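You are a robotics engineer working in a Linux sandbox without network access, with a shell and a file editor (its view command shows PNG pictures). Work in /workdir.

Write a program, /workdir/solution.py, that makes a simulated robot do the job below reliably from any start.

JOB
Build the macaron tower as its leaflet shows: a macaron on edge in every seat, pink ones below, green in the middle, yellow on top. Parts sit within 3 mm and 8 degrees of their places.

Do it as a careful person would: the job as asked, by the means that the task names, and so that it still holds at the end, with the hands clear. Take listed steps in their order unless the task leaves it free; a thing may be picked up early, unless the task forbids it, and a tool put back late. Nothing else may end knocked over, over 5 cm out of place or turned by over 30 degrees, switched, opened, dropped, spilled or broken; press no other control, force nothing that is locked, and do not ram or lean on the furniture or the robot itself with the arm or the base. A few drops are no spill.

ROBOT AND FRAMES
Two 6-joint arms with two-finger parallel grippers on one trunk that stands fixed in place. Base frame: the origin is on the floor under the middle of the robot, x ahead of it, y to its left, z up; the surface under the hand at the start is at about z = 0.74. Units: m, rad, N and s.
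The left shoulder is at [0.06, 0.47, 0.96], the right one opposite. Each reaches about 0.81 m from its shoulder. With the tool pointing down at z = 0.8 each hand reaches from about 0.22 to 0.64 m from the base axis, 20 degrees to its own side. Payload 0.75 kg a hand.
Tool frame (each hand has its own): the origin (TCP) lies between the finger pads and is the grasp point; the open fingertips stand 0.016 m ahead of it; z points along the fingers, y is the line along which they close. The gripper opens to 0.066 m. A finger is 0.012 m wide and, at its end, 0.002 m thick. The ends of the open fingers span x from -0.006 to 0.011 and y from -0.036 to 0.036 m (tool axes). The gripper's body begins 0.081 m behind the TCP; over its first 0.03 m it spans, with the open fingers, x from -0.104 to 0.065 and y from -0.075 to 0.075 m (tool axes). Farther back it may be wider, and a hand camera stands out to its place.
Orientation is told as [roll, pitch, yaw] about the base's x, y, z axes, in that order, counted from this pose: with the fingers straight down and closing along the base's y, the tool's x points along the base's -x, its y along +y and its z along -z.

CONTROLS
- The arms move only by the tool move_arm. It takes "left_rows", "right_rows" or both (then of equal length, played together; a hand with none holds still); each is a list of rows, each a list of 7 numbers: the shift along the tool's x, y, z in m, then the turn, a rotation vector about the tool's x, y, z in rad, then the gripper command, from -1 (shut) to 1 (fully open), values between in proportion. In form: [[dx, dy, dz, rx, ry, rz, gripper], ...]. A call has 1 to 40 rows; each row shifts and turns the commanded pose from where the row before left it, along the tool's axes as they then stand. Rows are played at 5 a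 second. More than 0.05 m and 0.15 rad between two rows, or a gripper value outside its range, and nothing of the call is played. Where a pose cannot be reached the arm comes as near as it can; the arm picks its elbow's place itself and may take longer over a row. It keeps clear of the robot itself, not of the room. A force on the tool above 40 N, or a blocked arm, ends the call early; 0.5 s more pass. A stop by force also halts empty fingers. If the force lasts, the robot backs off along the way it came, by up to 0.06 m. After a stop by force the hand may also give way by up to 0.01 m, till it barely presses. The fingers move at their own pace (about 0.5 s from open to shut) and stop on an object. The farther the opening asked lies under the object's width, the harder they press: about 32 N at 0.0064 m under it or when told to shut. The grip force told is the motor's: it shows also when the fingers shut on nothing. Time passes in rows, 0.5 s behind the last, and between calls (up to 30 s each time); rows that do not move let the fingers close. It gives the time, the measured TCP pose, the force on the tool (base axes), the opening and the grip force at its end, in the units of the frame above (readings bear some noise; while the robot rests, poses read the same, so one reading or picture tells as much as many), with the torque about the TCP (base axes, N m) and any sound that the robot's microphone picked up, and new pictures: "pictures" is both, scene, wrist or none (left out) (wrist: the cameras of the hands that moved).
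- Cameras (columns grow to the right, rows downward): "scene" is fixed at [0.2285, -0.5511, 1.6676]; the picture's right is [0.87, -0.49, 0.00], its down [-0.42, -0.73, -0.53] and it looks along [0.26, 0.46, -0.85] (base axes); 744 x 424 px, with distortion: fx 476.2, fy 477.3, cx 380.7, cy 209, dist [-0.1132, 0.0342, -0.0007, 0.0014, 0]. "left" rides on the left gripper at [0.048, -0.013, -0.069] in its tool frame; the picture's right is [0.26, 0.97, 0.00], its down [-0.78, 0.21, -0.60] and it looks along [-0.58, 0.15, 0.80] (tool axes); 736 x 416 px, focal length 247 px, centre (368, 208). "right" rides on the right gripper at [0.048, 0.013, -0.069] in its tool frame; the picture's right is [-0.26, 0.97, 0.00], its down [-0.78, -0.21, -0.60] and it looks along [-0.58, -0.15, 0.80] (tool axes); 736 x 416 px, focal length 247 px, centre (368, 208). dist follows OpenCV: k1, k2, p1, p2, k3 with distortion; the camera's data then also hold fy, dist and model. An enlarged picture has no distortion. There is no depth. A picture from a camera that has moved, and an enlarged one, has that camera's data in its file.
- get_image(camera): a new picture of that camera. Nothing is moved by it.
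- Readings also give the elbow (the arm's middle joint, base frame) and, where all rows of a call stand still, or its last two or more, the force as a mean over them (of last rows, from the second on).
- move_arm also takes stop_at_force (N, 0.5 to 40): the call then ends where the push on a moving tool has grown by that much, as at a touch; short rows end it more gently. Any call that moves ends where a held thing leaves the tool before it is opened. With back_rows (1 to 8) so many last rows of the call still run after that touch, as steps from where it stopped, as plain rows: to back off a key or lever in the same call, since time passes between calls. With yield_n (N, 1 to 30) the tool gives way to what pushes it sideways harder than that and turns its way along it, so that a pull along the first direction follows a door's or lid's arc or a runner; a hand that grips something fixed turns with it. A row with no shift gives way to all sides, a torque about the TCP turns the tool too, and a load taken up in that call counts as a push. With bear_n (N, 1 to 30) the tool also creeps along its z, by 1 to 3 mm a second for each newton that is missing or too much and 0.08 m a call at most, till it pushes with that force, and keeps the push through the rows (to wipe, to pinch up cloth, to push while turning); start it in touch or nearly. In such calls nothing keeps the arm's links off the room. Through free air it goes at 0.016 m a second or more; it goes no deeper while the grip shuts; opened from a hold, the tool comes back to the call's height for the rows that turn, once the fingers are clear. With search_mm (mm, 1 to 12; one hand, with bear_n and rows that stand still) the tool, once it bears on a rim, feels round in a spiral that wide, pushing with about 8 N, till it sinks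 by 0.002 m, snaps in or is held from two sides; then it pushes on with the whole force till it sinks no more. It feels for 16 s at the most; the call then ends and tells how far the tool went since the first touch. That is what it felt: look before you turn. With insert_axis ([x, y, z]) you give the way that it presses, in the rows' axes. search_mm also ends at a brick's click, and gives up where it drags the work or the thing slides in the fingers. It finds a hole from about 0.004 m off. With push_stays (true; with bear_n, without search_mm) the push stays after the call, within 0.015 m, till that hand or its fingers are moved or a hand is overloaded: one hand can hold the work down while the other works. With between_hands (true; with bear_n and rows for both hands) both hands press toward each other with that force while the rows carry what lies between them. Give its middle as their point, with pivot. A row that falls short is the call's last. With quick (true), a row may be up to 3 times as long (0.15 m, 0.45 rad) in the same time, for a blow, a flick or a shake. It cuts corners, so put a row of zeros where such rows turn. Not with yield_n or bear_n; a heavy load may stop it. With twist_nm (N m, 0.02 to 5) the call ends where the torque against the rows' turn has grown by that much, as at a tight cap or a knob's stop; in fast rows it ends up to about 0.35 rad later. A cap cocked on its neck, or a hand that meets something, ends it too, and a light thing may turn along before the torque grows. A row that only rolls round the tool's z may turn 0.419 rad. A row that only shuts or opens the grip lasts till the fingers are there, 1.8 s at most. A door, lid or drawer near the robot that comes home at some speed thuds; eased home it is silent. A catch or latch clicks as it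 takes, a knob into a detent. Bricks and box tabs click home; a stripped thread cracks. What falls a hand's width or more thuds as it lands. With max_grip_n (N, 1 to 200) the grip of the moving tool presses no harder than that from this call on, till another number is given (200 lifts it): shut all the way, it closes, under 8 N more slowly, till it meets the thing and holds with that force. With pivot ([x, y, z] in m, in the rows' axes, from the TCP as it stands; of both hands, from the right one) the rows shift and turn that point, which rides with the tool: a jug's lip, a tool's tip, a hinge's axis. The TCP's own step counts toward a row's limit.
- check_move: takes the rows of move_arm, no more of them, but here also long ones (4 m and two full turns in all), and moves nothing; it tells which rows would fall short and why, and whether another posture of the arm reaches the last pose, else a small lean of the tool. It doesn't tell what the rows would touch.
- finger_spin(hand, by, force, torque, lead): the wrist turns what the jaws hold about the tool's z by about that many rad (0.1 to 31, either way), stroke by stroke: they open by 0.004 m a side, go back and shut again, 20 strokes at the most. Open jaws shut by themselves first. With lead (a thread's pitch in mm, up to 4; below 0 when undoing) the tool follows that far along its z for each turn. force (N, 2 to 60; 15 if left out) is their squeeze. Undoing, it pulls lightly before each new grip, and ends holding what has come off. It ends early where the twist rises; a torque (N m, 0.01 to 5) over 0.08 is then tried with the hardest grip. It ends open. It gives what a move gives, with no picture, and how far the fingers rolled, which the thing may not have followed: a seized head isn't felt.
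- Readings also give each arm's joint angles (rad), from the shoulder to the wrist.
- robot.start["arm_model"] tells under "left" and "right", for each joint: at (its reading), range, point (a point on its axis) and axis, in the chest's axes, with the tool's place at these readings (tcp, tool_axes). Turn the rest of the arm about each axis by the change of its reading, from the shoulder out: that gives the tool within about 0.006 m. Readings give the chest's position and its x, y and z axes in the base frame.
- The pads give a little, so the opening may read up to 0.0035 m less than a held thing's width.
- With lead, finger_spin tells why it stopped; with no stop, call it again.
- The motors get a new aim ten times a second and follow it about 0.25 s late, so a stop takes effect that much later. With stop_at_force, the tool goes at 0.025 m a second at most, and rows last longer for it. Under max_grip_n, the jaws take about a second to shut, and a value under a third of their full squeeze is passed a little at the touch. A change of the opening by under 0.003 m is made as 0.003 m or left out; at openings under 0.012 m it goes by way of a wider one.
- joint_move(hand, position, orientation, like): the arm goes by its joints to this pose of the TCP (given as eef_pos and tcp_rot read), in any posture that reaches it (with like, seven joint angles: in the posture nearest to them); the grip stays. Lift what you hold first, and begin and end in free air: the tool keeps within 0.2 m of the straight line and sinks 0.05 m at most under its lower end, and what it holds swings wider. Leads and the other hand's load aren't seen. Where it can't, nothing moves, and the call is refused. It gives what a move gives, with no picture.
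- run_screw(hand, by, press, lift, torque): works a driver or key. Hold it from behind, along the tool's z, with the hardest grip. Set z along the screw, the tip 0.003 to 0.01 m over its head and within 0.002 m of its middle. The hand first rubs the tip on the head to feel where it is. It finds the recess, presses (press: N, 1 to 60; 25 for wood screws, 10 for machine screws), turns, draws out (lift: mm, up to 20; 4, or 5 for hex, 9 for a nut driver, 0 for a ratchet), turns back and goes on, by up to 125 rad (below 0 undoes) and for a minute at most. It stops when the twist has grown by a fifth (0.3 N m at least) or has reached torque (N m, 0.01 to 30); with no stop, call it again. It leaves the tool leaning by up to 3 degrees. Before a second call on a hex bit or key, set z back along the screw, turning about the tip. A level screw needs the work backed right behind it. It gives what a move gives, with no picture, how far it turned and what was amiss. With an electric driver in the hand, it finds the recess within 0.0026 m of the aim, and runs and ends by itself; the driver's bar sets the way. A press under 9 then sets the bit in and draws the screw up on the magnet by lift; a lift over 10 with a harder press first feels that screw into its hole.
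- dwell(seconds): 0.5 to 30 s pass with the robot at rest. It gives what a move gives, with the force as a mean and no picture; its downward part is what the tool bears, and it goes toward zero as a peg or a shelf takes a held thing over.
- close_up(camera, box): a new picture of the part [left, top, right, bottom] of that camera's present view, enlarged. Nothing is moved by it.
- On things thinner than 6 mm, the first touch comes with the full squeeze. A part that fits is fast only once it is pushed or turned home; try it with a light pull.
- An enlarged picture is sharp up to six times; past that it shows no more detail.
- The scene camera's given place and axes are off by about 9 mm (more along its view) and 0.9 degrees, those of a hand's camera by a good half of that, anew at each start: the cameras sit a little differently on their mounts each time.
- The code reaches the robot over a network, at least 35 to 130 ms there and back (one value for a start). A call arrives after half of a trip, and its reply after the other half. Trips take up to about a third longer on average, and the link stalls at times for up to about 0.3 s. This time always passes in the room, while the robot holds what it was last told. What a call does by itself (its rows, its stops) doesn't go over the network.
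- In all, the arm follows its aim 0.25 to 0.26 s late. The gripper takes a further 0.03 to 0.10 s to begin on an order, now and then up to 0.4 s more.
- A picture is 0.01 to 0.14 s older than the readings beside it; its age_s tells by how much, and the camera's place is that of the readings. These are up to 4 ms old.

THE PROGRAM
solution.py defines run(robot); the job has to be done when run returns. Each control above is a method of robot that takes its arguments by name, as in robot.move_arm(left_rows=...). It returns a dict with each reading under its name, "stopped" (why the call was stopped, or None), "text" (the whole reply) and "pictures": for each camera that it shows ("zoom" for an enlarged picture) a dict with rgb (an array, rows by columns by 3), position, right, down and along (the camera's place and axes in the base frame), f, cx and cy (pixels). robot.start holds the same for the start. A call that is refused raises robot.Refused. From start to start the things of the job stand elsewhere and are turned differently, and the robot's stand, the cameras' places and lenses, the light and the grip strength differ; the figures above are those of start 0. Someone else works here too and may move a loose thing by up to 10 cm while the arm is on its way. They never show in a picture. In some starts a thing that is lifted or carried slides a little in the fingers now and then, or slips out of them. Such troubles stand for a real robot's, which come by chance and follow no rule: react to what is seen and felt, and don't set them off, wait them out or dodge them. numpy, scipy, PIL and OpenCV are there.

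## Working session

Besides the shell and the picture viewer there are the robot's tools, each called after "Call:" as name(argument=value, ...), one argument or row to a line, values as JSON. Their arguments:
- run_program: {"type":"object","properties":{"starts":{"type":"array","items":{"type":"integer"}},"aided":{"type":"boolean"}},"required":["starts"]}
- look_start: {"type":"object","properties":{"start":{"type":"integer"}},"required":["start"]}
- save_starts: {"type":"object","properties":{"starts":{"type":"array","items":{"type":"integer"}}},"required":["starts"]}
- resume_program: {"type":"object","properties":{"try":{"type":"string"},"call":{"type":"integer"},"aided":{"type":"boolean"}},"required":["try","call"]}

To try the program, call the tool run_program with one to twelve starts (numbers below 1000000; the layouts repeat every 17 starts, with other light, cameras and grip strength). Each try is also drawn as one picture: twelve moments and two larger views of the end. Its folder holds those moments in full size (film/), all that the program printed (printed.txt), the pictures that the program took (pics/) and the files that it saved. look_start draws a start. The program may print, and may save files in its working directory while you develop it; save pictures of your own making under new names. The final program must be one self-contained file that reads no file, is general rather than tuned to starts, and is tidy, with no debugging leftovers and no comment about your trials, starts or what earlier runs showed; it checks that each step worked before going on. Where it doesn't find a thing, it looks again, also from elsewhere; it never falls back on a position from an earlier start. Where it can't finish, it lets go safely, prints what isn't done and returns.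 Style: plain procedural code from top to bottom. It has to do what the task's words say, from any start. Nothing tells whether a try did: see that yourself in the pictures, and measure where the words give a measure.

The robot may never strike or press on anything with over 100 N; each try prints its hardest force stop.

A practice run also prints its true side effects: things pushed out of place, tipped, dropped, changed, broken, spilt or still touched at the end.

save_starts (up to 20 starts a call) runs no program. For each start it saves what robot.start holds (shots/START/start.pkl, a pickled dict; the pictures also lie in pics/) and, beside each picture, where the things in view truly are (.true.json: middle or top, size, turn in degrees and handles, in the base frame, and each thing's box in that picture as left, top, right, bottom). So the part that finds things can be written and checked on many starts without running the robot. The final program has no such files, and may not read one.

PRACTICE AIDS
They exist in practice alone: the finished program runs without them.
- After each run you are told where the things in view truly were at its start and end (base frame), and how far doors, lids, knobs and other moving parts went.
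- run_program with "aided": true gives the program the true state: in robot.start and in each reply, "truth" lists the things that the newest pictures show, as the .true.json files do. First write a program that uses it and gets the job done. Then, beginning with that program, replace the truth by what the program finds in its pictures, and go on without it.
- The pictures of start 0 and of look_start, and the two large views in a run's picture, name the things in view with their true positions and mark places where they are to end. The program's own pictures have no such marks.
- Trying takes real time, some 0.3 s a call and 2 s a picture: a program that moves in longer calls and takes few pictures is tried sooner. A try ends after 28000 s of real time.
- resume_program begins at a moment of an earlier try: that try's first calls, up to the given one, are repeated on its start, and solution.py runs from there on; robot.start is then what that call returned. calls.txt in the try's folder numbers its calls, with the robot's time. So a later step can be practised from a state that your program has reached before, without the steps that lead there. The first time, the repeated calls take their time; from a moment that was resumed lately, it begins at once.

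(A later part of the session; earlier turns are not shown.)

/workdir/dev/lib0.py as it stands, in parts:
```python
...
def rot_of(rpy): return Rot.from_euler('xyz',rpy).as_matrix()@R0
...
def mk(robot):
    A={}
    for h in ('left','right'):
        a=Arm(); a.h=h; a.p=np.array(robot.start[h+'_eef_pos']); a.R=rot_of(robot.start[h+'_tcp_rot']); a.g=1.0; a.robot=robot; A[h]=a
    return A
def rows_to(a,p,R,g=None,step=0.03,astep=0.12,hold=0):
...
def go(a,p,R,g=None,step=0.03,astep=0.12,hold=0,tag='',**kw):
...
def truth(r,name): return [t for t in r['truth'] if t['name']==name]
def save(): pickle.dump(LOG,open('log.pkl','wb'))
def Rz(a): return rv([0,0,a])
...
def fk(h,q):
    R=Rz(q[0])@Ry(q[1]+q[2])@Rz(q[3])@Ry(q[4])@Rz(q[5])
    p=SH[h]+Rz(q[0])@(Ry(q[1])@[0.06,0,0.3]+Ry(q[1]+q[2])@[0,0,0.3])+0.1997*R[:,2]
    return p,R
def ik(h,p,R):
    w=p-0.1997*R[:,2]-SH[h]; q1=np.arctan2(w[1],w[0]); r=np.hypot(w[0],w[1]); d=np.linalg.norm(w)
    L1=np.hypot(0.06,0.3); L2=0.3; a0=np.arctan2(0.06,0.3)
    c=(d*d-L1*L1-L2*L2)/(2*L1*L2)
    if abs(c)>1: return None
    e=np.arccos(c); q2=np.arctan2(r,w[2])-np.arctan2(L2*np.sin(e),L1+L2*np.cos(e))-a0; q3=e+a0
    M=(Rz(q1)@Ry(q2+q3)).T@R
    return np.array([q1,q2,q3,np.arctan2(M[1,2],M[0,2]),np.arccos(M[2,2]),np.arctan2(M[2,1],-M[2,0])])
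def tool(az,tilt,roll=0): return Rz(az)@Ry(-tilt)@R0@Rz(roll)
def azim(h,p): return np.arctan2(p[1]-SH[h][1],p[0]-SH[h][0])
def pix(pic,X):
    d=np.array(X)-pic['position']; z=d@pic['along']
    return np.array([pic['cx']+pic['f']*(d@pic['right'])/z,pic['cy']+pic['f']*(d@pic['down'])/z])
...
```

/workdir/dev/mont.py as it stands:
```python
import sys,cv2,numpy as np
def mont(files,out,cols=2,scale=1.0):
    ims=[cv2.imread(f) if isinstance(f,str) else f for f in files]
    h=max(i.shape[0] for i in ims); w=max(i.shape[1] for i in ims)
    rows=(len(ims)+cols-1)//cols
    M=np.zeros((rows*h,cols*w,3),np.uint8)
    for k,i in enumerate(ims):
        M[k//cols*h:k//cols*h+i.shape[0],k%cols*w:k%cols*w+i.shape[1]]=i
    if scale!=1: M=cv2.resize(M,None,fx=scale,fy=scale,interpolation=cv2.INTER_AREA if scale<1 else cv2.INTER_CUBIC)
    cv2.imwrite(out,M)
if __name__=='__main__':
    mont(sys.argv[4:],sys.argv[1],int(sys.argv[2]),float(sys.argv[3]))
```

Call:
run_program(
  starts=[3],
  aided=true,
)

```text
start 3: the program ran to its end; ended at 54 s after 38 calls; force stops 0; side effects: none; picture: runs/005_start3/film.png
truly, at the start (base frame, m): tower base middle [0.512, -0.006, 0.78], turned -116.0 degrees; middle tier middle [0.744, 0.269, 0.774], turned -1.0 degrees; top tier middle [0.647, -0.24, 0.779], turned -102.0 degrees; macaron middle [0.422, 0.313, 0.768], turned 175.0 degrees; macaron middle [0.413, 0.21, 0.768], turned 175.0 degrees; macaron middle [0.463, 0.257, 0.768], turned 175.0 degrees; macaron middle [0.514, 0.305, 0.768], turned 175.0 degrees; macaron middle [0.509, 0.253, 0.768], turned 175.0 degrees; macaron middle [0.435, -0.268, 0.768], turned 170.0 degrees; macaron middle [0.49, -0.225, 0.768], turned 170.0 degrees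; macaron middle [0.472, -0.327, 0.768], turned 170.0 degrees; macaron middle [0.517, -0.335, 0.768], turned 170.0 degrees; macaron middle [0.418, 0.262, 0.768], turned 175.0 degrees; macaron middle [0.459, 0.206, 0.768], turned 175.0 degrees; macaron middle [0.504, 0.201, 0.768], turned 175.0 degrees; macaron middle [0.445, -0.217, 0.768], turned 170.0 degrees
truly, at the end (base frame, m): tower base middle [0.528, -0.014, 0.78], turned -115.0 degrees; middle tier middle [0.744, 0.269, 0.774], turned -1.0 degrees; top tier middle [0.647, -0.24, 0.779], turned -102.0 degrees; macaron middle [0.422, 0.313, 0.768], turned 175.0 degrees; macaron middle [0.413, 0.21, 0.768], turned 175.0 degrees; macaron middle [0.463, 0.257, 0.768], turned 175.0 degrees; macaron middle [0.514, 0.305, 0.768], turned 175.0 degrees; macaron middle [0.509, 0.253, 0.768], turned 175.0 degrees; macaron middle [0.435, -0.268, 0.768], turned 170.0 degrees; macaron middle [0.49, -0.225, 0.768], turned 170.0 degrees; macaron middle [0.472, -0.327, 0.768], turned 170.0 degrees; macaron middle [0.517, -0.335, 0.768], turned 170.0 degrees; macaron middle [0.418, 0.262, 0.768], turned 175.0 degrees; macaron middle [0.459, 0.206, 0.768], turned 175.0 degrees; macaron middle [0.504, 0.201, 0.768], turned 175.0 degrees; macaron middle [0.445, -0.217, 0.768], turned 170.0 degrees
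-2.7] open 0.066 0.2 
view right t 5.8 cmd [ 0.5818 -0.2655  0.86  ] err mm [-1.3  2.  -9.7] deg [-0.1  1.2  0.1] F [8.4, 3.7, -2.5] open 0.066 0.0 
view right t 9.0 cmd [ 0.5818 -0.2655  0.86  ] err mm [-1.7  2.4 -9. ] deg [ 0.5  1.3 -0.3] F [7.2, 3.8, -2.9] open 0.066 0.1 
view right t 13.2 cmd [ 0.6191 -0.2509  0.87  ] err mm [-2.   4.8  2.7] deg [ 3.6  0.8 -5.1] F [0.7, 4.4, 1.2] open 0.066 0.1 
 right t 14.2 cmd [ 0.35 -0.3   0.98] err mm [ 263.2   51.4 -112.7] deg [  60.6    3.9 -138.7] F [3.7, 1.9, -0.7] open 0.066 0.1 
view left t 16.8 cmd [0.6097 0.3085 0.86  ] err mm [-2.1 -0.6 -1.6] deg [-0.2  0.7  0.4] F [-11.1, 4.2, -0.2] open 0.066 0.0 
view left t 18.2 cmd [0.6672 0.2916 0.86  ] err mm [ -2.1  -1.4 -15.8] deg [-0.3  1.9  0.3] F [10.2, -3.8, -1.8] open 0.066 0.0 
view left t 20.3 cmd [0.6481 0.2972 0.86  ] err mm [ -1.2  -2.2 -14. ] deg [-0.4  1.7  0.3] F [10.0, -3.7, -2.4] open 0.066 0.0 
view left t 23.6 cmd [0.6481 0.2972 0.86  ] err mm [ -2.9  -1.2 -14.8] deg [ 0.1  1.7 -0.3] F [3.8, -0.8, -1.9] open 0.066 0.0 
view left t 27.8 cmd [0.6864 0.2859 0.87  ] err mm [-1.8  0.2 -7.6] deg [ 3.6 -0.3 -7.3] F [5.5, -1.4, -0.6] open 0.066 0.0 
 left t 33.6 cmd [0.35 0.3  0.98] err mm [ 2.6 34.5 -6.1] deg [ 3.5 -0.5 -6.3] F [5.7, -3.0, 0.4] open 0.066 0.2 
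 left t 36.6 cmd [0.488  0.0192 0.869 ] err mm [-34.2  33.1 -23. ] deg [ 4.3 -0.6 -6.7] F [-5.3, 5.3, 2.1] open 0.066 0.0 
 left t 38.4 cmd [ 0.512 -0.006  0.797] err mm [-33.5  29.6  -4.5] deg [ 3.3 -1.6 -7.1] F [-14.5, 16.4, 19.3] open 0.066 0.0 
 left t 40.1 cmd [ 0.512 -0.006  0.797] err mm [-43.9  14.1  -2.9] deg [ 2.4 -2.1 -8.5] F [-10.8, 6.7, 15.0] open 0.0 19.4 
 left t 42.1 cmd [ 0.512 -0.006  0.827] err mm [-42.5  27.2 -34.9] deg [ 4.9 -0.3 -8. ] F [1.8, -2.2, -2.6] open 0.0 19.4 
 left t 45.1 cmd [0.35  0.    0.827] err mm [-31.5  51.2 -31.4] deg [ 5.  -1.  -7.2] F [3.4, -5.5, -2.6] open 0.0 19.7 
 left t 46.9 cmd [0.35  0.    0.797] err mm [-30.4  49.  -19.4] deg [ 3.9 -1.8 -7.3] F [0.9, -1.0, 2.1] open 0.0 18.8 
 left t 48.6 cmd [0.35  0.    0.797] err mm [-31.5  49.1 -21.2] deg [ 3.7 -1.6 -7.2] F [0.0, -1.1, 0.8] open 0.0658 0.1 
 left t 50.0 cmd [0.32   0.0315 0.887 ] err mm [-26.8  48.7 -26.8] deg [ 4.3 -1.2 -6.7] F [1.9, -5.3, -2.8] open 0.0658 0.0 
 left t 52.5 cmd [0.463 0.257 0.898] err mm [-7.3 27.5 -3.3] deg [ 3.6 -0.8 -7.5] F [-5.4, 4.0, 0.0] open 0.0428 0.0 
 left t 53.6 cmd [0.463 0.257 0.828] err mm [-2.5 27.1 -0. ] deg [ 3.3 -1.4 -7.6] F [0.9, 0.3, 2.5] open 0.0428 0.0
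```

```bash
cd /workdir; python3 - <<'E'
import pickle
L=pickle.load(open('runs/005_start3/log.pkl','rb'))
for i in (4,5,10,11):
    print(i,[l for l in L[i]['r']['text'].split('\n') if not any(k in l for k in ('chest','elbow','force','torque','opening'))])
E
ls runs/005_start3/pics/*.png | xargs -n1 basename | tr '\n' ' '; cd runs/005_start3/pics; python3 /workdir/dev/mont.py /workdir/dev/m1.jpg 2 1.2 00[1-4]_zoom.png
```

```text
4 ['clock: 13.2', 'left_eef_pos: [0.3272, 0.1334, 1.0126]', 'left_tcp_rot: [0.016, 0.01, -0.005]', 'left_joint angles: [0.901, 0.258, 0.0, 1.388, 0.0, 1.515, 0.894]', 'right_eef_pos: [0.6171, -0.2461, 0.8727]', 'right_tcp_rot: [0.159, 0.796, -2.575]', 'right_joint angles: [0.394, 0.56, 0.0, 1.62, -0.229, 0.157, -3.035]', 'right hand out of reach, approached as far as the arm can: row 18 (row 18: joint 6 at its end (1 is at the shoulder); short by 0.003 m and 0.07 rad)', "right joints allow a turn about the tool's z of: [6.109, 0.0]"]
5 ['clock: 14.2', 'left_eef_pos: [0.3271, 0.1334, 1.0126]', 'left_tcp_rot: [0.016, 0.01, -0.005]', 'left_joint angles: [0.901, 0.258, 0.0, 1.388, 0.0, 1.515, 0.894]', 'right_eef_pos: [0.6132, -0.2486, 0.8673]', 'right_tcp_rot: [0.207, 0.777, -2.515]', 'right_joint angles: [0.394, 0.56, 0.0, 1.635, -0.278, 0.154, -3.033]', 'right hand out of reach, approached as far as the arm can: row 1 (row 1: joint 6 at its end (1 is at the shoulder); short by 0.01 m and 0.087 rad)', "right joints allow a turn about the tool's z of: [6.109, 0.0]"]
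10 ['clock: 27.8', 'left_eef_pos: [0.6846, 0.2861, 0.8624]', 'left_tcp_rot: [0.154, 0.773, 3.007]', 'left_joint angles: [0.267, 0.731, 0.0, 1.325, 0.199, 0.307, 3.046]', 'left hand out of reach, approached as far as the arm can: row 18 (row 18: joint 6 at its end (1 is at the shoulder); short by 0.003 m and 0.14 rad)', 'right_eef_pos: [0.6119, -0.2484, 0.8665]', 'right_tcp_rot: [0.201, 0.775, -2.52]', 'right_joint angles: [0.396, 0.559, 0.0, 1.641, -0.272, 0.154, -3.033]', "left joints allow a turn about the tool's z of: [6.109, 0.0]"]
11 ['clock: 33.6', 'left_eef_pos: [0.3526, 0.3345, 0.9739]', 'left_tcp_rot: [0.061, -0.005, -0.111]', 'left_joint angles: [0.469, -0.066, 0.0, 1.944, -0.061, 1.283, 0.375]', 'right_eef_pos: [0.6117, -0.2483, 0.8665]', 'right_tcp_rot: [0.201, 0.775, -2.52]', 'right_joint angles: [0.396, 0.559, 0.0, 1.641, -0.272, 0.154, -3.033]', "left joints allow a turn about the tool's z of: [3.316, -2.618]"]
000_left.png 000_right.png 000_scene.png 001_zoom.png 002_zoom.png 003_zoom.png 004_zoom.png 005_zoom.png 006_right.png 007_zoom.png 008_right.png 009_zoom.png 010_right.png 012_zoom.png 013_right.png 014_zoom.png 015_right.png 017_zoom.png 019_left.png 020_zoom.png 021_left.png 023_zoom.png 024_left.png 025_zoom.png 026_left.png 028_zoom.png 029_left.png 030_zoom.png 033_left.png 034_left.png 034_scene.png 035_left.png 036_left.png 036_scene.png 037_left.png 037_scene.png 040_left.png 040_scene.png 041_left.png 042_left.png 043_zoom.png 
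```

View /workdir/dev/m1.jpg

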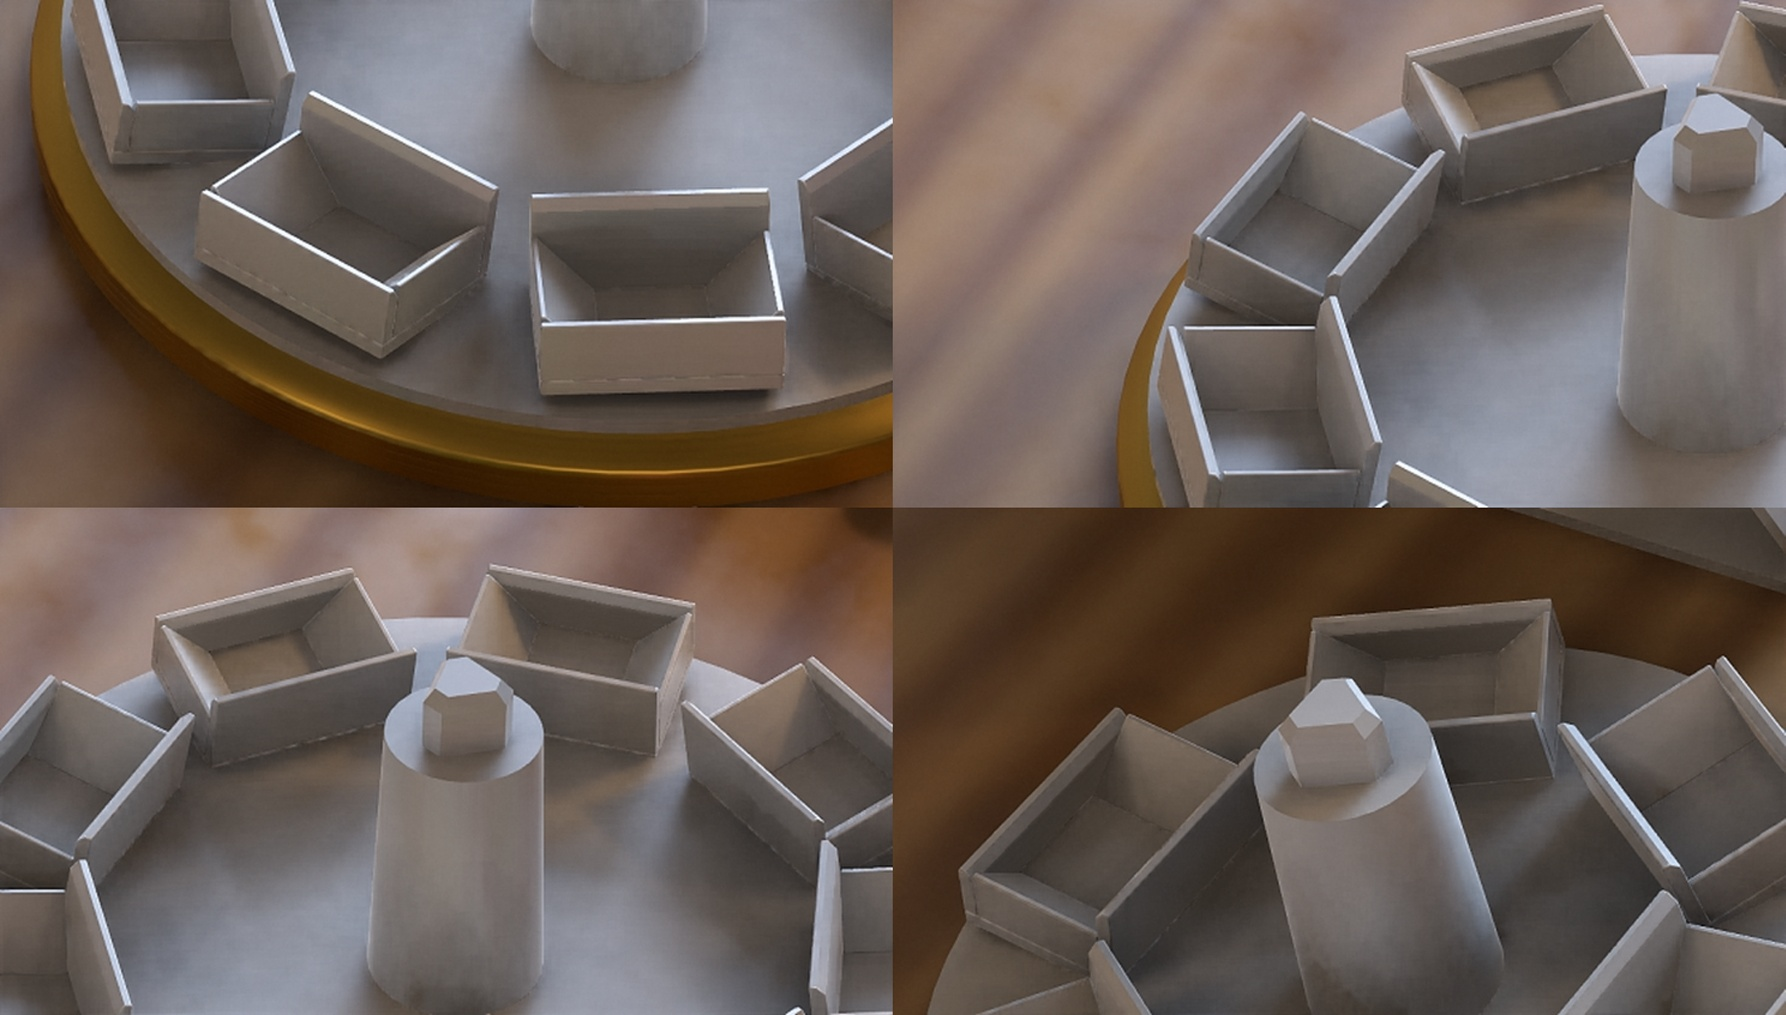

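```bash
cd /workdir
cat > dev/fit0.py <<'E'
import sys; sys.path.insert(0,'/workdir/dev')
from lib0 import *
import json,cv2
from scipy.optimize import least_squares
def load(f):
    p={k:(np.array(v) if isinstance(v,list) else v) for k,v in json.load(open(f+'.json')).items()}
    p['rgb']=cv2.imread(f+'.png')[...,::-1].copy(); return p
D='/workdir/runs/005_start3/pics/'
P=[load(D+'00%d_zoom'%i) for i in (1,2,3)]
off=[(0,0),(893,0),(0,507)]
names='r0 z0 lean L g t hb hf he a f c rc0 rc1 zp zc'.split()
x0=[0.08,0.02,0.25,0.02,0.0125,0.002,0.018,0.012,0.011,0.01,0.002,0.003,0.016,0.014,0.014,0.07]
# pocket index k relative to front pocket, u sign as seen
def pts(m):
    gt=m['g']+m['t']
    return dict(bt=lambda s:(s*m['L'],-gt,m['hb']),bc=lambda s:(s*m['L'],-m['g'],m['hb']-m['c']),ft=lambda s:(s*m['L'],gt,m['hf']),fb=lambda s:(s*m['L'],gt,-m['f']),ff=lambda s:(s*m['L'],gt,0),
       wt=lambda s:(s*(m['L']-0.0004),-m['g'],m['he']),fl=lambda s:(s*m['a'],-m['g'],0),flf=lambda s:(s*m['a'],m['g'],0),bb=lambda s:(s*m['L'],-gt,0))
obs=[(0,0,'bt',-1,531,194),(0,0,'bt',1,767,189),(0,0,'bc',-1,532,213),(0,0,'bc',1,769,206),(0,0,'ft',-1,537,322),(0,0,'ft',1,784,317),(0,0,'fb',-1,541,395),(0,0,'fb',1,782,389),
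(0,0,'ff',-1,541,381),(0,0,'ff',1,783,374),(0,0,'wt',-1,535,240),(0,0,'wt',1,767,232),(0,0,'fl',-1,596,289),(0,0,'fl',1,706,285),
(0,-1,'bt',-1,311,92),(0,-1,'bt',1,497,187),(0,-1,'ft',-1,202,191),(0,-1,'ft',1,392,290),(0,-1,'fb',-1,196,259),(0,-1,'fb',1,382,357),(0,-1,'fl',-1,337,208),(0,-1,'wt',1,483,229),
(2,-4,'ft',1,156,617),(2,-4,'ft',-1,352,569),(2,-4,'bt',1,213,703),(2,-4,'bt',-1,415,650),(2,-4,'bb',1,212,766),(2,-4,'flf',-1,302,628),
(2,4,'ft',1,492,565),(2,4,'ft',-1,694,604),(2,4,'bt',-1,657,689),(2,4,'bb',-1,657,756),
(1,-2,'ft',-1,1168,327),(1,-2,'bt',-1,1334,297),(1,-2,'bt',1,1381,443),(1,-3,'ft',-1,1302,112),(1,-3,'ft',1,1191,233),(1,-3,'bt',-1,1444,151),(1,-3,'bt',1,1331,277)]
def res(x):
    m=dict(zip(names,x)); F=pts(m); o=[]
    for i,k,n,s,u,v in obs:
        a,b,c=F[n](s); l=m['lean']; r=m['r0']+b*np.cos(l)-c*np.sin(l); z=m['z0']+b*np.sin(l)+c*np.cos(l)
        X=Rz(x[-1]+k*2*np.pi/9)@[r,a,z]+[x[-3],x[-2],0.74]
        o+=list(pix(P[i],X)-(np.array([u,v])-off[i])/1.2)
    return np.r_[o,(x[:16]-x0)*100]
r=least_squares(res,np.r_[x0,0.512,-0.006,1.9],x_scale=0.01)
print(dict(zip(names,r.x.round(4))),r.x[-3:],np.degrees(r.x[-1]),np.abs(r.fun).max(),r.fun.std())
E
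python3 dev/fit0.py | sed 's/np.float64//g'; cd runs/005_start3/pics; python3 /workdir/dev/mont.py /workdir/dev/m1.jpg 2 1 007_zoom.png 012_zoom.png 023_zoom.png 025_zoom.png 042_left.png 043_zoom.png
```

```text
{'r0': (0.0831), 'z0': (0.0204), 'lean': (0.1901), 'L': (0.0206), 'g': (0.0123), 't': (0.0024), 'hb': (0.0185), 'hf': (0.0112), 'he': (0.0111), 'a': (0.0098), 'f': (0.003), 'c': (0.002), 'rc0': (0.016), 'rc1': (0.014), 'zp': (0.014), 'zc': (0.07)} [ 0.50772249 -0.00220038  1.99295233] 114.18775725641092 6.750921175350754 1.5760991635533523
```

View /workdir/dev/m1.jpg

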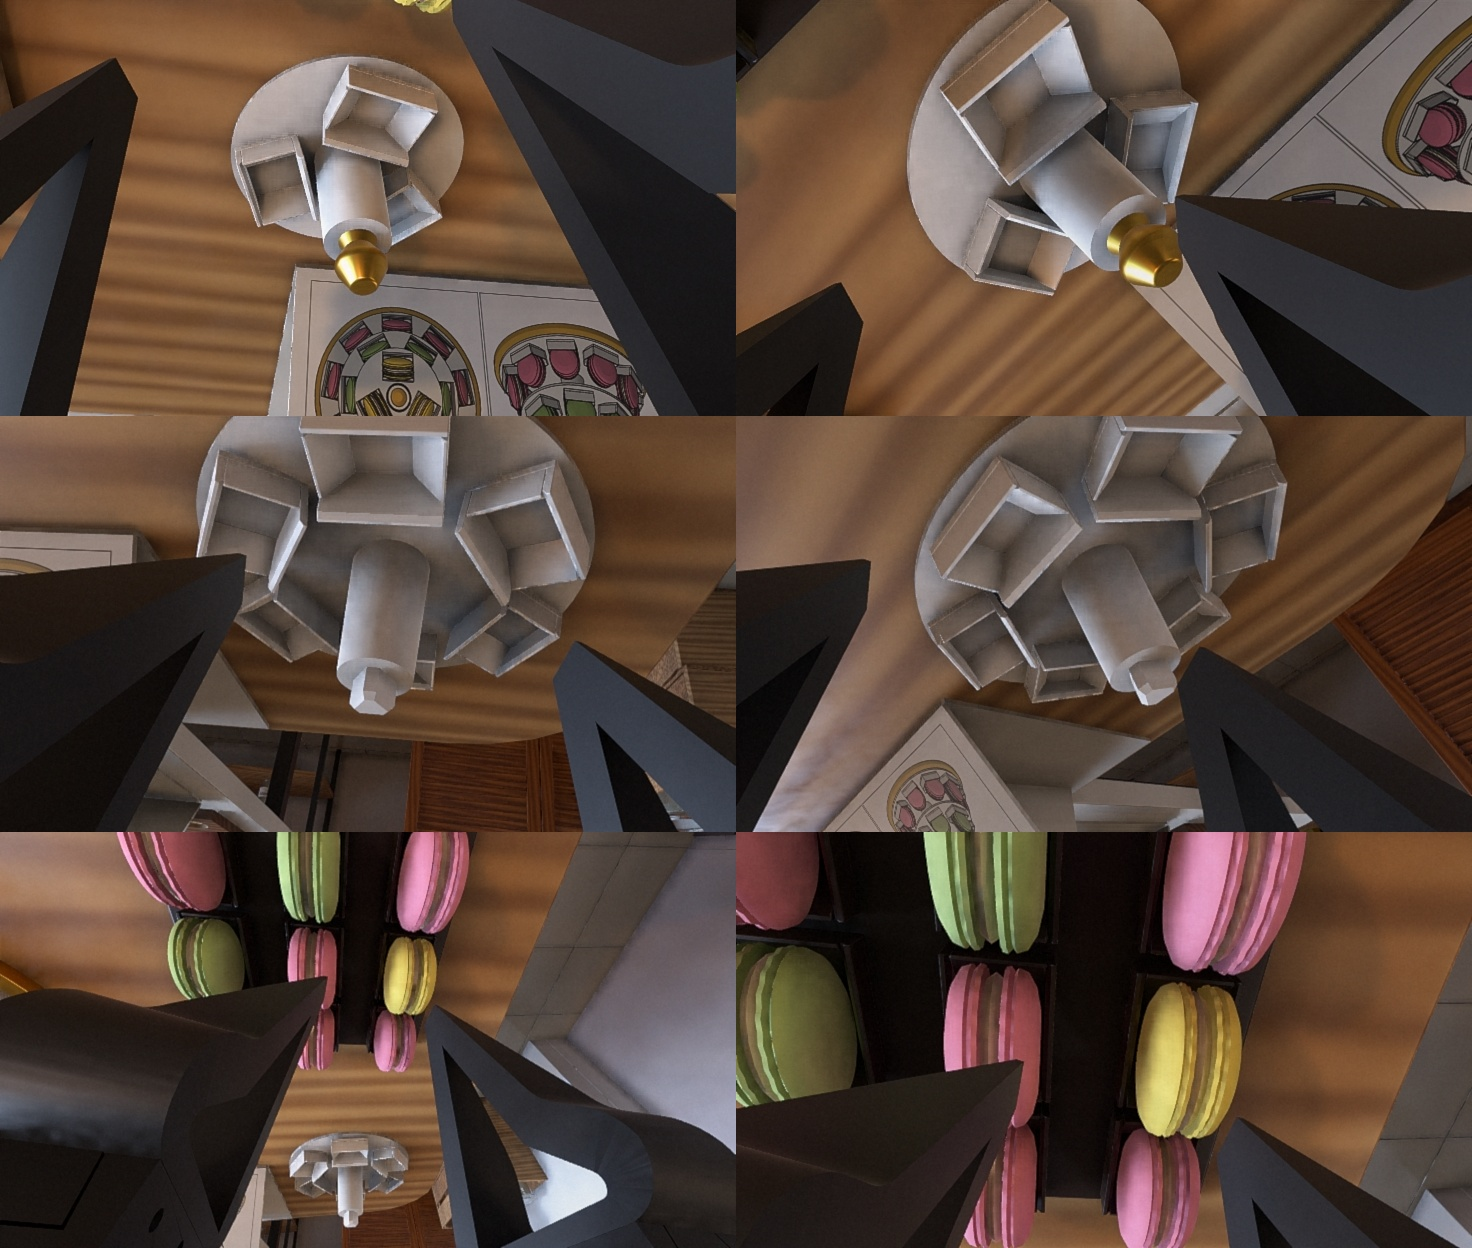

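```bash
cd /workdir; mkdir -p src; cat > src/10_math.py <<'E'
import cv2
import numpy as np
from scipy.spatial import ConvexHull
from scipy.spatial.transform import Rotation

MM = 0.001
DEG = np.pi / 180


# ---------------------------------------------------------------- poses (4 x 4 matrices)

def pose(shift=(0, 0, 0), turn=(0, 0, 0)):
    T = np.eye(4)
    T[:3, :3] = Rotation.from_rotvec(np.array(turn, float)).as_matrix()
    T[:3, 3] = shift
    return T


def rot_x(angle):
    return pose(turn=(angle, 0, 0))


def rot_y(angle):
    return pose(turn=(0, angle, 0))


def rot_z(angle):
    return pose(turn=(0, 0, angle))


def inv(T):
    return np.linalg.inv(T)


def apply(T, points):
    return np.asarray(points) @ T[:3, :3].T + T[:3, 3]


def turn_of(T):
    return Rotation.from_matrix(T[:3, :3]).as_rotvec()


def yaw_of(T):
    return np.arctan2(T[1, 0] - T[0, 1], T[0, 0] + T[1, 1])


def norm(v):
    return np.linalg.norm(v, axis=-1)


def wrap(angle, period=2 * np.pi):
    return (angle + period / 2) % period - period / 2

E
cat > src/20_solids.py <<'E'

# ---------------------------------------------------------------- shapes made of convex solids

def lathe(profile, sides):
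    """Corners of a solid of revolution about z, from (radius, height) pairs in mm."""
    a = np.arange(sides) * 2 * np.pi / sides
    return np.vstack([np.c_[r * np.cos(a), r * np.sin(a), np.full(sides, z)] for r, z in profile]) * MM


def box(x, y, z):
    return np.array([(a, b, c) for a in x for b in y for c in z]) * MM


def shape(solids, spacing=2.5 * MM, crease=35 * DEG):
    """The planes of convex solids, and points along their edges with the normals on both sides."""
    hulls, parts = [], []
    for corners in solids:
        hull = ConvexHull(corners)
        middle = corners.mean(0)
        hulls.append((np.unique(hull.equations.round(6), axis=0), middle, norm(corners - middle).max()))
        face, side = np.nonzero(hull.neighbors > np.arange(len(hull.neighbors))[:, None])
        n1, n2 = hull.equations[face, :3], hull.equations[hull.neighbors[face, side], :3]
        a, b = corners[hull.simplices[face, (side + 1) % 3]], corners[hull.simplices[face, (side + 2) % 3]]
        count = np.where((n1 * n2).sum(1) < 0.99999, np.maximum(1, np.round(norm(b - a) / spacing)), 0).astype(int)
        k = np.repeat(np.arange(len(count)), count)
        along = np.concatenate([(np.arange(n) + 0.5) / n for n in count if n])[:, None]
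        weight = np.minimum(1, norm(b - a)[k] / count[k] / spacing)
        parts.append(np.c_[a[k] + along * (b - a)[k], ((b - a) / norm(b - a)[:, None])[k], n1[k], n2[k],
                           (n1 * n2).sum(1)[k] < np.cos(crease), weight])
    return {'hulls': hulls, 'edges': np.vstack(parts)}


def hidden(points, eye, things):
    """Which points are hidden from the eye by the (shape, pose) pairs."""
    result = np.zeros(len(points), bool)
    for form, T in things:
        p, e = apply(inv(T), points), apply(inv(T), eye)
        ray = e - p
        for planes, middle, radius in form['hulls']:
            t = np.clip(((middle - p) * ray).sum(1) / (ray * ray).sum(1), 0, 1)
            k = np.nonzero((norm(p + t[:, None] * ray - middle) < radius) & ~result)[0]
            if len(k):
                slope = ray[k] @ planes[:, :3].T + 1e-12
                t = -(p[k] @ planes[:, :3].T + planes[:, 3] + 0.12 * MM) / slope
                result[k] = np.where(slope < 0, t, 0).max(1).clip(0) < np.where(slope > 0, t, 1).min(1).clip(None, 1)
    return result


def project(view, points):
    """Pixels and depths of points that are given in the frame of the view's camera pose."""
    p = apply(inv(view['pose']), points)
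    depth = p[..., 2]
    return p[..., :2] / np.maximum(depth, 0.005)[..., None] * view['f'] + view['centre'], depth


def in_picture(view, pixels, margin=2):
    height, width = view['rgb'].shape[:2]
    return ((pixels > margin) & (pixels < [width - 1 - margin, height - 1 - margin])).all(-1)


def outline(view, form, T, others=(), margin=2):
    """The edge points of a shape that the view shows: places and directions in its own frame, and weights."""
    e = form['edges']
    eye = view['pose'][:3, 3]
    ray = apply(inv(T), eye) - e[:, :3]
    front1, front2 = (ray * e[:, 6:9]).sum(1) > 0, (ray * e[:, 9:12]).sum(1) > 0
    e = e[(front1 ^ front2) | (front1 & (e[:, 12] > 0))]
    pixels, depth = project(view, apply(T, e[:, :3]))
    e = e[in_picture(view, pixels, margin) & (depth > 0.02)]
    e = e[~hidden(apply(T, e[:, :3]), eye, [(form, T), *others])]
    return e[:, :3], e[:, 3:6], e[:, 13]


def view_of(picture):
    """A picture without distortion, with its camera's pose."""
    T = np.eye(4)
    T[:3, :3] = Rotation.from_matrix(np.c_[picture['right'], picture['down'], picture['along']]).as_matrix()
    T[:3, 3] = picture['position']
    rgb, f = np.ascontiguousarray(picture['rgb']), picture['f']
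    centre = np.array([picture['cx'], picture['cy']]) - 0.5
    if picture.get('dist') is not None:
        given = np.array([[f, 0, centre[0]], [0, picture.get('fy', f), centre[1]], [0, 0, 1]])
        plain = np.array([[f, 0, centre[0]], [0, f, centre[1]], [0, 0, 1]])
        rgb = cv2.undistort(rgb, given, np.array(picture['dist'], float), None, plain)
    return {'rgb': rgb, 'pose': T, 'f': f, 'centre': centre}


def normals_of(view, points, directions):
    """Pixels of edge points, and the edges' normals in the picture."""
    pixels = project(view, points)[0]
    d = project(view, points + 0.2 * MM * directions)[0] - pixels
    return pixels, d[..., ::-1] * [-1, 1] / (norm(d)[..., None] + 1e-9)


def edges_across(view, pixels, normals, reach):
    """Offsets and strengths (0 to 1) of the picture's edges along each normal."""
    if 'smooth' not in view:
        view['smooth'] = cv2.GaussianBlur(view['rgb'].astype(np.float32), (0, 0), 0.7)
    steps = np.arange(-reach - 2, reach + 2.1, 0.5)
    profile = 0
    for aside in (-1.5, 0, 1.5):
        at = (pixels + aside * normals[:, ::-1] * [-1, 1])[:, None] + steps[:, None] * normals[:, None]
        profile = profile + cv2.remap(view['smooth'], at.astype(np.float32), None, cv2.INTER_LINEAR,
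                                      borderMode=cv2.BORDER_REPLICATE) / 3
    slope = norm(profile[:, 3:] - profile[:, :-3]) / 1.5
    before, here, after = slope[:, :-2], slope[:, 1:-1], slope[:, 2:]
    peak = (here > before) & (here >= after)
    offsets = steps[1:-4] + 0.75 + 0.25 * np.where(peak, (before - after) / (before - 2 * here + after - 1e-6), 0)
    return offsets, peak * here ** 2 / (here ** 2 + 25)


def match(offsets, strengths, width):
    """For each edge point the likeliest offset, and how well the picture bears it out."""
    liking = strengths * np.exp(-0.5 * (offsets / width) ** 2)
    best = liking.argmax(1)[:, None]
    return np.take_along_axis(offsets, best, 1)[:, 0], np.take_along_axis(liking, best, 1)[:, 0]


def stepped(T, step):
    """The pose T moved by a shift and a turn about its own axes."""
    return T @ pose(step[:3], step[3:])


def fit(views, form, T, spread, others=(), widths=(4, 3, 2, 1.5, 1.2, 1, 1)):
    """Pulls a shape's edges onto the pictures' edges; spread tells how far each of its six freedoms may go.

    Gives the pose, the share of the outline that was found, and the pose's standard deviations."""
    start, spread = T, np.array(spread, float)
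    for round_number, width in enumerate(widths):
        if round_number % 3 == 0:
            outlines = [outline(view, form, T, others) for view in views]
        A = np.diag(1 / spread ** 2)
        b = -A @ np.r_[(inv(start) @ T)[:3, 3], turn_of(inv(start) @ T)]
        found = total = 0
        for view, (points, directions, weights) in zip(views, outlines):
            if len(points) < 5:
                continue
            pixels, normals = normals_of(view, apply(T, points), directions @ T[:3, :3].T)
            offset, liking = match(*edges_across(view, pixels, normals, int(2.5 * width + 1)), width)
            J = np.array([((project(view, apply(stepped(T, step), points))[0] - pixels) * normals).sum(1)
                          for step in np.eye(6) * 1e-5]).T / 1e-5
            w = weights * liking / width ** 2
            A, b = A + J.T @ (J * w[:, None]), b + J.T @ (w * offset)
            found, total = found + (weights * liking).sum(), total + weights.sum()
        T = stepped(T, np.linalg.solve(A, b))
    return T, found / (total + 3), np.sqrt(np.diag(np.linalg.inv(A)))

E
cat > dev/common.py <<'E'
import json,pickle,glob,sys,os,time
sys.path.insert(0,'/workdir/dev')
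from mont import mont
def _load_src(upto=99):
    return ''.join(open(f).read() for f in sorted(glob.glob('/workdir/src/*.py')) if int(os.path.basename(f)[:2])<=upto)
exec(compile(_load_src(),'src','exec'),globals())
np.set_printoptions(precision=3,suppress=True,linewidth=170)
def load(f):
    f=f[:-4] if f.endswith('.png') else f
    p={k:(np.array(v) if isinstance(v,list) else v) for k,v in json.load(open(f+'.json')).items()}
    p['rgb']=cv2.imread(f+'.png')[...,::-1].copy(); return p
def draw(view,things,others=(),k=1.0,img=None,col=(0,0,255)):
    im=cv2.resize(view['rgb'][...,::-1],None,fx=k,fy=k,interpolation=cv2.INTER_CUBIC) if img is None else img
    for i,(form,T) in enumerate(things):
        p,d,w=outline(view,form,T,[*others,*things[:i],*things[i+1:]])
        for u in (project(view,apply(T,p))[0]+0.5)*k-0.5: cv2.circle(im,(int(round(u[0])),int(round(u[1]))),1 if k>1.6 else 0,col,-1)
    return im
def six(T): return np.r_[T[:3,3]*1e3,turn_of(T)/DEG]
E
cat > dev/e3.py <<'E'
def run(robot):
    A=mk(robot); a=A['left']; b=A['right']
    B=np.array(truth(robot.start,'tower base')[0]['centre'])
    go(b,[0.3,-0.3,1.0],tool(0,0))
    for arm,y in ((a,0.15),(b,-0.15)):
        go(arm,[0.33,y,0.86],tool(0,0))
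        for g in (1,0.3,-0.3,-0.9):
            go(arm,arm.p,arm.R,g=g,hold=2,pictures='wrist')
        robot.close_up(camera=arm.h,box=[276,120,460,224])
        go(arm,[0.3,2*y,1.0],tool(0,0),g=1)
    az=azim('left',B); R=tool(az,0.45); p=np.array([B[0],B[1],0.803])
    go(a,p-R[:,2]*0.08,R,pictures='wrist')
    go(a,p,R,pictures='both',step=0.015)
    go(a,p,R,g=-1,hold=3,pictures='wrist')
    go(a,p+[0,0,0.04],R,step=0.01,hold=3,pictures='both')
    go(a,[0.35,0,0.843],R,step=0.02,hold=3,pictures='both')
    go(a,[0.35,0,0.80],R,step=0.01,hold=3)
    go(a,a.p,R,g=1,hold=3)
    go(a,a.p-R[:,2]*0.1,R,pictures='both')
    # friction identification
    for p in ([0.33,0.05,0.93],[0.45,0.3,0.9]):
        R=tool(-0.3,0.1); go(a,p,R,g=0); q=ik('left',np.array(p),R)
        for amp in (0.03,0.03,0.03,0.015,0,-0.015,-0.03,-0.03,-0.03,-0.015,0,0.015,0.03):
            go(a,*fk('left',q+amp),tag='id %g'%amp)
        for amp in (0.015,0.012,0.008):
            go(a,*fk('left',q+0.03),tag='pre')
            rows=[]
            for s in (-1,-1,1,1,-1,-1,1,1): rows+=rows_to(a,*fk('left',q+s*amp))
            robot.move_arm(left_rows=rows)
            go(a,*fk('left',q),tag='dith %g'%amp)
    save()
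E
cat dev/lib0.py dev/e3.py > solution.py
```

```text
(no output)
```

Call:
run_program(
  starts=[3],
  aided=true,
)

```text
start 3: the program ran to its end; ended at 87 s after 69 calls; force stops 0; side effects: none; picture: runs/006_start3/film.png
truly, at the start (base frame, m): tower base middle [0.512, -0.006, 0.78], turned -116.0 degrees; middle tier middle [0.744, 0.269, 0.774], turned -1.0 degrees; top tier middle [0.647, -0.24, 0.779], turned -102.0 degrees; macaron middle [0.422, 0.313, 0.768], turned 175.0 degrees; macaron middle [0.413, 0.21, 0.768], turned 175.0 degrees; macaron middle [0.463, 0.257, 0.768], turned 175.0 degrees; macaron middle [0.514, 0.305, 0.768], turned 175.0 degrees; macaron middle [0.509, 0.253, 0.768], turned 175.0 degrees; macaron middle [0.435, -0.268, 0.768], turned 170.0 degrees; macaron middle [0.49, -0.225, 0.768], turned 170.0 degrees; macaron middle [0.472, -0.327, 0.768], turned 170.0 degrees; macaron middle [0.517, -0.335, 0.768], turned 170.0 degrees; macaron middle [0.418, 0.262, 0.768], turned 175.0 degrees; macaron middle [0.459, 0.206, 0.768], turned 175.0 degrees; macaron middle [0.504, 0.201, 0.768], turned 175.0 degrees; macaron middle [0.445, -0.217, 0.768], turned 170.0 degrees
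truly, at the end (base frame, m): tower base middle [0.587, 0.047, 0.78], turned -115.0 degrees; middle tier middle [0.744, 0.269, 0.774], turned -1.0 degrees; top tier middle [0.647, -0.24, 0.779], turned -102.0 degrees; macaron middle [0.422, 0.313, 0.768], turned 175.0 degrees; macaron middle [0.413, 0.21, 0.768], turned 175.0 degrees; macaron middle [0.463, 0.257, 0.768], turned 175.0 degrees; macaron middle [0.514, 0.305, 0.768], turned 175.0 degrees; macaron middle [0.509, 0.253, 0.768], turned 175.0 degrees; macaron middle [0.435, -0.268, 0.768], turned 170.0 degrees; macaron middle [0.49, -0.225, 0.768], turned 170.0 degrees; macaron middle [0.472, -0.327, 0.768], turned 170.0 degrees; macaron middle [0.517, -0.335, 0.768], turned 170.0 degrees; macaron middle [0.418, 0.262, 0.768], turned 175.0 degrees; macaron middle [0.459, 0.206, 0.768], turned 175.0 degrees; macaron middle [0.504, 0.201, 0.768], turned 175.0 degrees; macaron middle [0.445, -0.217, 0.768], turned 170.0 degrees
left t 64.0 cmd [0.45 0.3  0.9 ] err mm [ 0.9 -2.3 -2.9] deg [-0.3  0.3  0.4] F [4.2, -2.4, 0.0] open 0.033 0.0 
id 0.03 left t 65.0 cmd [0.4399 0.3235 0.8791] err mm [ 1.6 -4.7  4. ] deg [-1.2 -0.4  0.2] F [-1.5, 0.2, 1.7] open 0.033 0.0 
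id 0.03 left t 65.8 cmd [0.4399 0.3235 0.8791] err mm [ 0.5 -3.8  2.6] deg [-1.  -0.   0.1] F [-2.7, 0.4, 0.4] open 0.033 0.0 
id 0.03 left t 66.5 cmd [0.4399 0.3235 0.8791] err mm [ 0.5 -3.8  2.5] deg [-1.  -0.   0.1] F [-2.2, 0.5, 0.5] open 0.033 0.0 
id 0.015 left t 67.3 cmd [0.4452 0.3118 0.8893] err mm [-2.8  0.8 -6.4] deg [-0.1  1.2 -0.1] F [-0.7, 1.4, -2.0] open 0.033 0.0 
id 0 left t 68.0 cmd [0.45 0.3  0.9 ] err mm [-3.9  2.1 -8.3] deg [ 0.1  1.7 -0.1] F [0.4, -0.2, -2.8] open 0.033 0.2 
id -0.015 left t 68.8 cmd [0.4543 0.2882 0.9112] err mm [-3.3  1.5 -8.1] deg [ 0.4  1.6 -0.1] F [-0.1, -1.1, -3.3] open 0.033 0.1 
id -0.03 left t 69.5 cmd [0.458  0.2765 0.9229] err mm [-4.1  2.5 -8.9] deg [ 0.2  1.7 -0.3] F [0.8, 0.3, -2.9] open 0.033 0.0 
id -0.03 left t 70.3 cmd [0.458  0.2765 0.9229] err mm [-3.8  2.2 -8.4] deg [ 0.1  1.7 -0.2] F [0.3, 0.9, -3.9] open 0.033 0.1 
id -0.03 left t 71.0 cmd [0.458  0.2765 0.9229] err mm [-3.6  1.7 -8. ] deg [ 0.1  1.6 -0.2] F [1.4, -0.3, -2.3] open 0.033 0.0 
id -0.015 left t 71.8 cmd [0.4543 0.2882 0.9112] err mm [ 0.5 -4.4  2.7] deg [-0.8 -0.2  0.1] F [1.6, -0.6, 0.9] open 0.033 0.1 
id 0 left t 72.5 cmd [0.45 0.3  0.9 ] err mm [ 1.5 -5.   5.9] deg [-1.3 -0.6  0.3] F [0.1, -0.6, 1.4] open 0.033 0.0 
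id 0.015 left t 73.3 cmd [0.4452 0.3118 0.8893] err mm [ 0.7 -4.9  5.1] deg [-1.2 -0.6  0.1] F [-0.1, -0.6, 2.0] open 0.033 0.0 
id 0.03 left t 74.0 cmd [0.4399 0.3235 0.8791] err mm [ 1.2 -4.9  5.4] deg [-0.9 -0.7  0.2] F [1.1, -0.6, 2.0] open 0.033 0.2 
pre left t 74.8 cmd [0.4399 0.3235 0.8791] err mm [ 0.9 -4.5  5. ] deg [-0.8 -0.6  0.1] F [1.4, -1.5, 2.5] open 0.033 0.1 
dith 0.015 left t 78.5 cmd [0.45 0.3  0.9 ] err mm [-3.6  0.7 -5.8] deg [-0.   1.3  0.1] F [0.2, 0.1, -1.9] open 0.033 0.1 
pre left t 79.4 cmd [0.4399 0.3235 0.8791] err mm [ 1.6 -5.3  4.8] deg [-1.2 -0.4  0.2] F [0.3, -0.8, 2.3] open 0.033 0.0 
dith 0.012 left t 82.5 cmd [0.45 0.3  0.9 ] err mm [-2.4  0.7 -3.6] deg [0.  0.8 0. ] F [-1.0, 0.6, -2.0] open 0.033 0.0 
pre left t 83.6 cmd [0.4399 0.3235 0.8791] err mm [ 1.7 -5.4  4.6] deg [-1.4 -0.5  0.3] F [0.6, -0.8, 1.2] open 0.033 0.0 
dith 0.008 left t 86.7 cmd [0.45 0.3  0.9 ] err mm [-1.6  0.7 -4.2] deg [-0.2  0.8  0.2] F [0.4, 0.1, -0.5] open 0.033 0.1
```

```bash
cd /workdir; head -23 runs/006_start3/printed.txt | tail -9; python3 - <<'E'
import sys; sys.path.insert(0,'/workdir/dev')
from lib0 import *
np.set_printoptions(precision=3,suppress=True,linewidth=160)
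L=pickle.load(open('/workdir/runs/006_start3/log.pkl','rb'))
for l in L[21:]:
    h=l['h']; q=ik(h,np.array(l['r'][h+'_eef_pos']),rot_of(l['r'][h+'_tcp_rot'])); qc=ik(h,l['cp'],l['cR']); print(l['tag'],((q-qc)*1e3).round(0))
E
cd runs/006_start3/pics; ls *.png | tr '\n' ' '
```

```text
 left t 24.7 cmd [ 0.512 -0.006  0.803] err mm [ 1.1  2.4 -0.3] deg [0.3 0.5 0.6] F [-8.3, 9.3, 2.5] open 0.0656 0.0 
 left t 26.5 cmd [ 0.512 -0.006  0.803] err mm [1.5 1.5 0.4] deg [0.4 0.4 0.4] F [-6.6, 8.2, 1.7] open 0.0 19.3 
 left t 28.6 cmd [ 0.512 -0.006  0.843] err mm [ -1.9   4.4 -19.3] deg [1.6 1.5 0.3] F [0.6, -0.2, -2.7] open 0.0 19.7 
 left t 31.6 cmd [0.35  0.    0.843] err mm [ 1.7  0.1 -8.3] deg [ 1.3  0.2 -0.1] F [4.4, -8.5, -2.5] open 0.0 19.9 
 left t 33.8 cmd [0.35 0.   0.8 ] err mm [ 2.4 -2.6  5.5] deg [-0.2 -0.4 -0.3] F [-0.2, -0.7, 2.6] open 0.0 19.3 
 left t 35.5 cmd [0.35 0.   0.8 ] err mm [ 2.4 -3.   5.2] deg [-0.5 -0.4  0. ] F [0.1, -1.1, 2.3] open 0.066 0.0 
 left t 36.9 cmd [0.32   0.0315 0.89  ] err mm [ 3.2 -0.3 -5.5] deg [0.5 0.1 0.5] F [2.4, -5.8, -1.7] open 0.066 0.0 
 left t 38.8 cmd [0.33 0.05 0.93] err mm [-1.9  0.5  1.4] deg [ 0.2 -0.4 -0.8] F [-3.8, 7.1, -1.5] open 0.033 0.0 
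id 0.03 left t 39.7 cmd [0.339  0.0744 0.9067] err mm [-0.  -3.8  6.5] deg [-0.9 -0.6  0.2] F [0.6, -0.9, 2.2] open 0.033 0.0 
 [-5. -7.  7.  7. -1.  7.]
id 0.03 [-4. -9. -8.  0. -2. -9.]
id 0.03 [ -5.  -9.  -6.   2.  -3. -10.]
id 0.03 [-4. -8. -8.  1. -1. -8.]
id 0.015 [2. 7. 4. 8. 5. 2.]
id 0 [ 3. 19.  6.  4.  7.  9.]
id -0.015 [ 2. 21.  2.  4.  8.  4.]
id -0.03 [ 0. 18.  7.  6.  5.  8.]
id -0.03 [ 1. 17.  6.  5.  3.  7.]
id -0.03 [ 1. 17.  5.  5.  4.  7.]
id -0.015 [ -6.   0.  -7.   4.   3. -10.]
id 0 [ -2.  -7. -10.  -0.   3.  -9.]
id 0.015 [-2. -8. -8. -3.  2. -2.]
id 0.03 [ -2.  -5. -13.  -4.   3.  -8.]
pre [ -3.  -5. -12.  -1.   3. -10.]
dith 0.015 [1. 9. 2. 8. 8. 2.]
pre [ -5.  -8. -12.   0.   1. -12.]
dith 0.012 [3. 8. 5. 4. 6. 4.]
pre [ -6.  -7. -14.   2.   6. -13.]
dith 0.008 [5. 9. 2. 5. 1. 5.]
 [-1. 11. -6. -8. -2. -4.]
id 0.03 [ -1.  -6.  -6. -19.  -3.   4.]
id 0.03 [ -1.  -3.  -6. -18.   2.   7.]
id 0.03 [ -1.  -3.  -6. -18.   1.   7.]
id 0.015 [  4.  12.   5. -11.   2.  10.]
id 0 [  6.  15.   7. -13.   5.  14.]
id -0.015 [ 3. 16.  4. -7.  8.  8.]
id -0.03 [  6.  13.  10. -13.   6.  16.]
id -0.03 [  7.  13.   7. -15.   8.  16.]
id -0.03 [  6.  13.   7. -15.   7.  14.]
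id -0.015 [ -4.  -2.  -7. -11.  -1.  -1.]
id 0 [ -2.  -9.  -7. -19.  -3.   1.]
id 0.015 [ -3. -11.  -2. -17.  -5.   2.]
id 0.03 [ -5. -10.  -6. -11.  -1.  -3.]
pre [ -5.  -9.  -5. -11.  -0.  -0.]
dith 0.015 [  2.   9.   6. -11.   5.   5.]
pre [ -2.  -7.  -9. -19.   0.   3.]
dith 0.012 [ 2.  5.  5. -7.  2.  4.]
pre [ -2.  -7.  -7. -21.  -3.   4.]
dith 0.008 [  4.   8.   3. -10.   1.   4.]
000_left.png 000_right.png 000_scene.png 003_left.png 004_left.png 006_left.png 007_left.png 008_zoom.png 012_right.png 013_right.png 014_right.png 015_right.png 017_zoom.png 019_left.png 021_left.png 021_scene.png 022_left.png 023_left.png 023_scene.png 024_left.png 024_scene.png 027_left.png 027_scene.png 
```

```bash
cd /workdir/runs/006_start3/pics; python3 /workdir/dev/mont.py /workdir/dev/m1.jpg 2 0.85 003_left.png 007_left.png 008_zoom.png 012_right.png 019_left.png 021_scene.png
```

```text
(no output)
```

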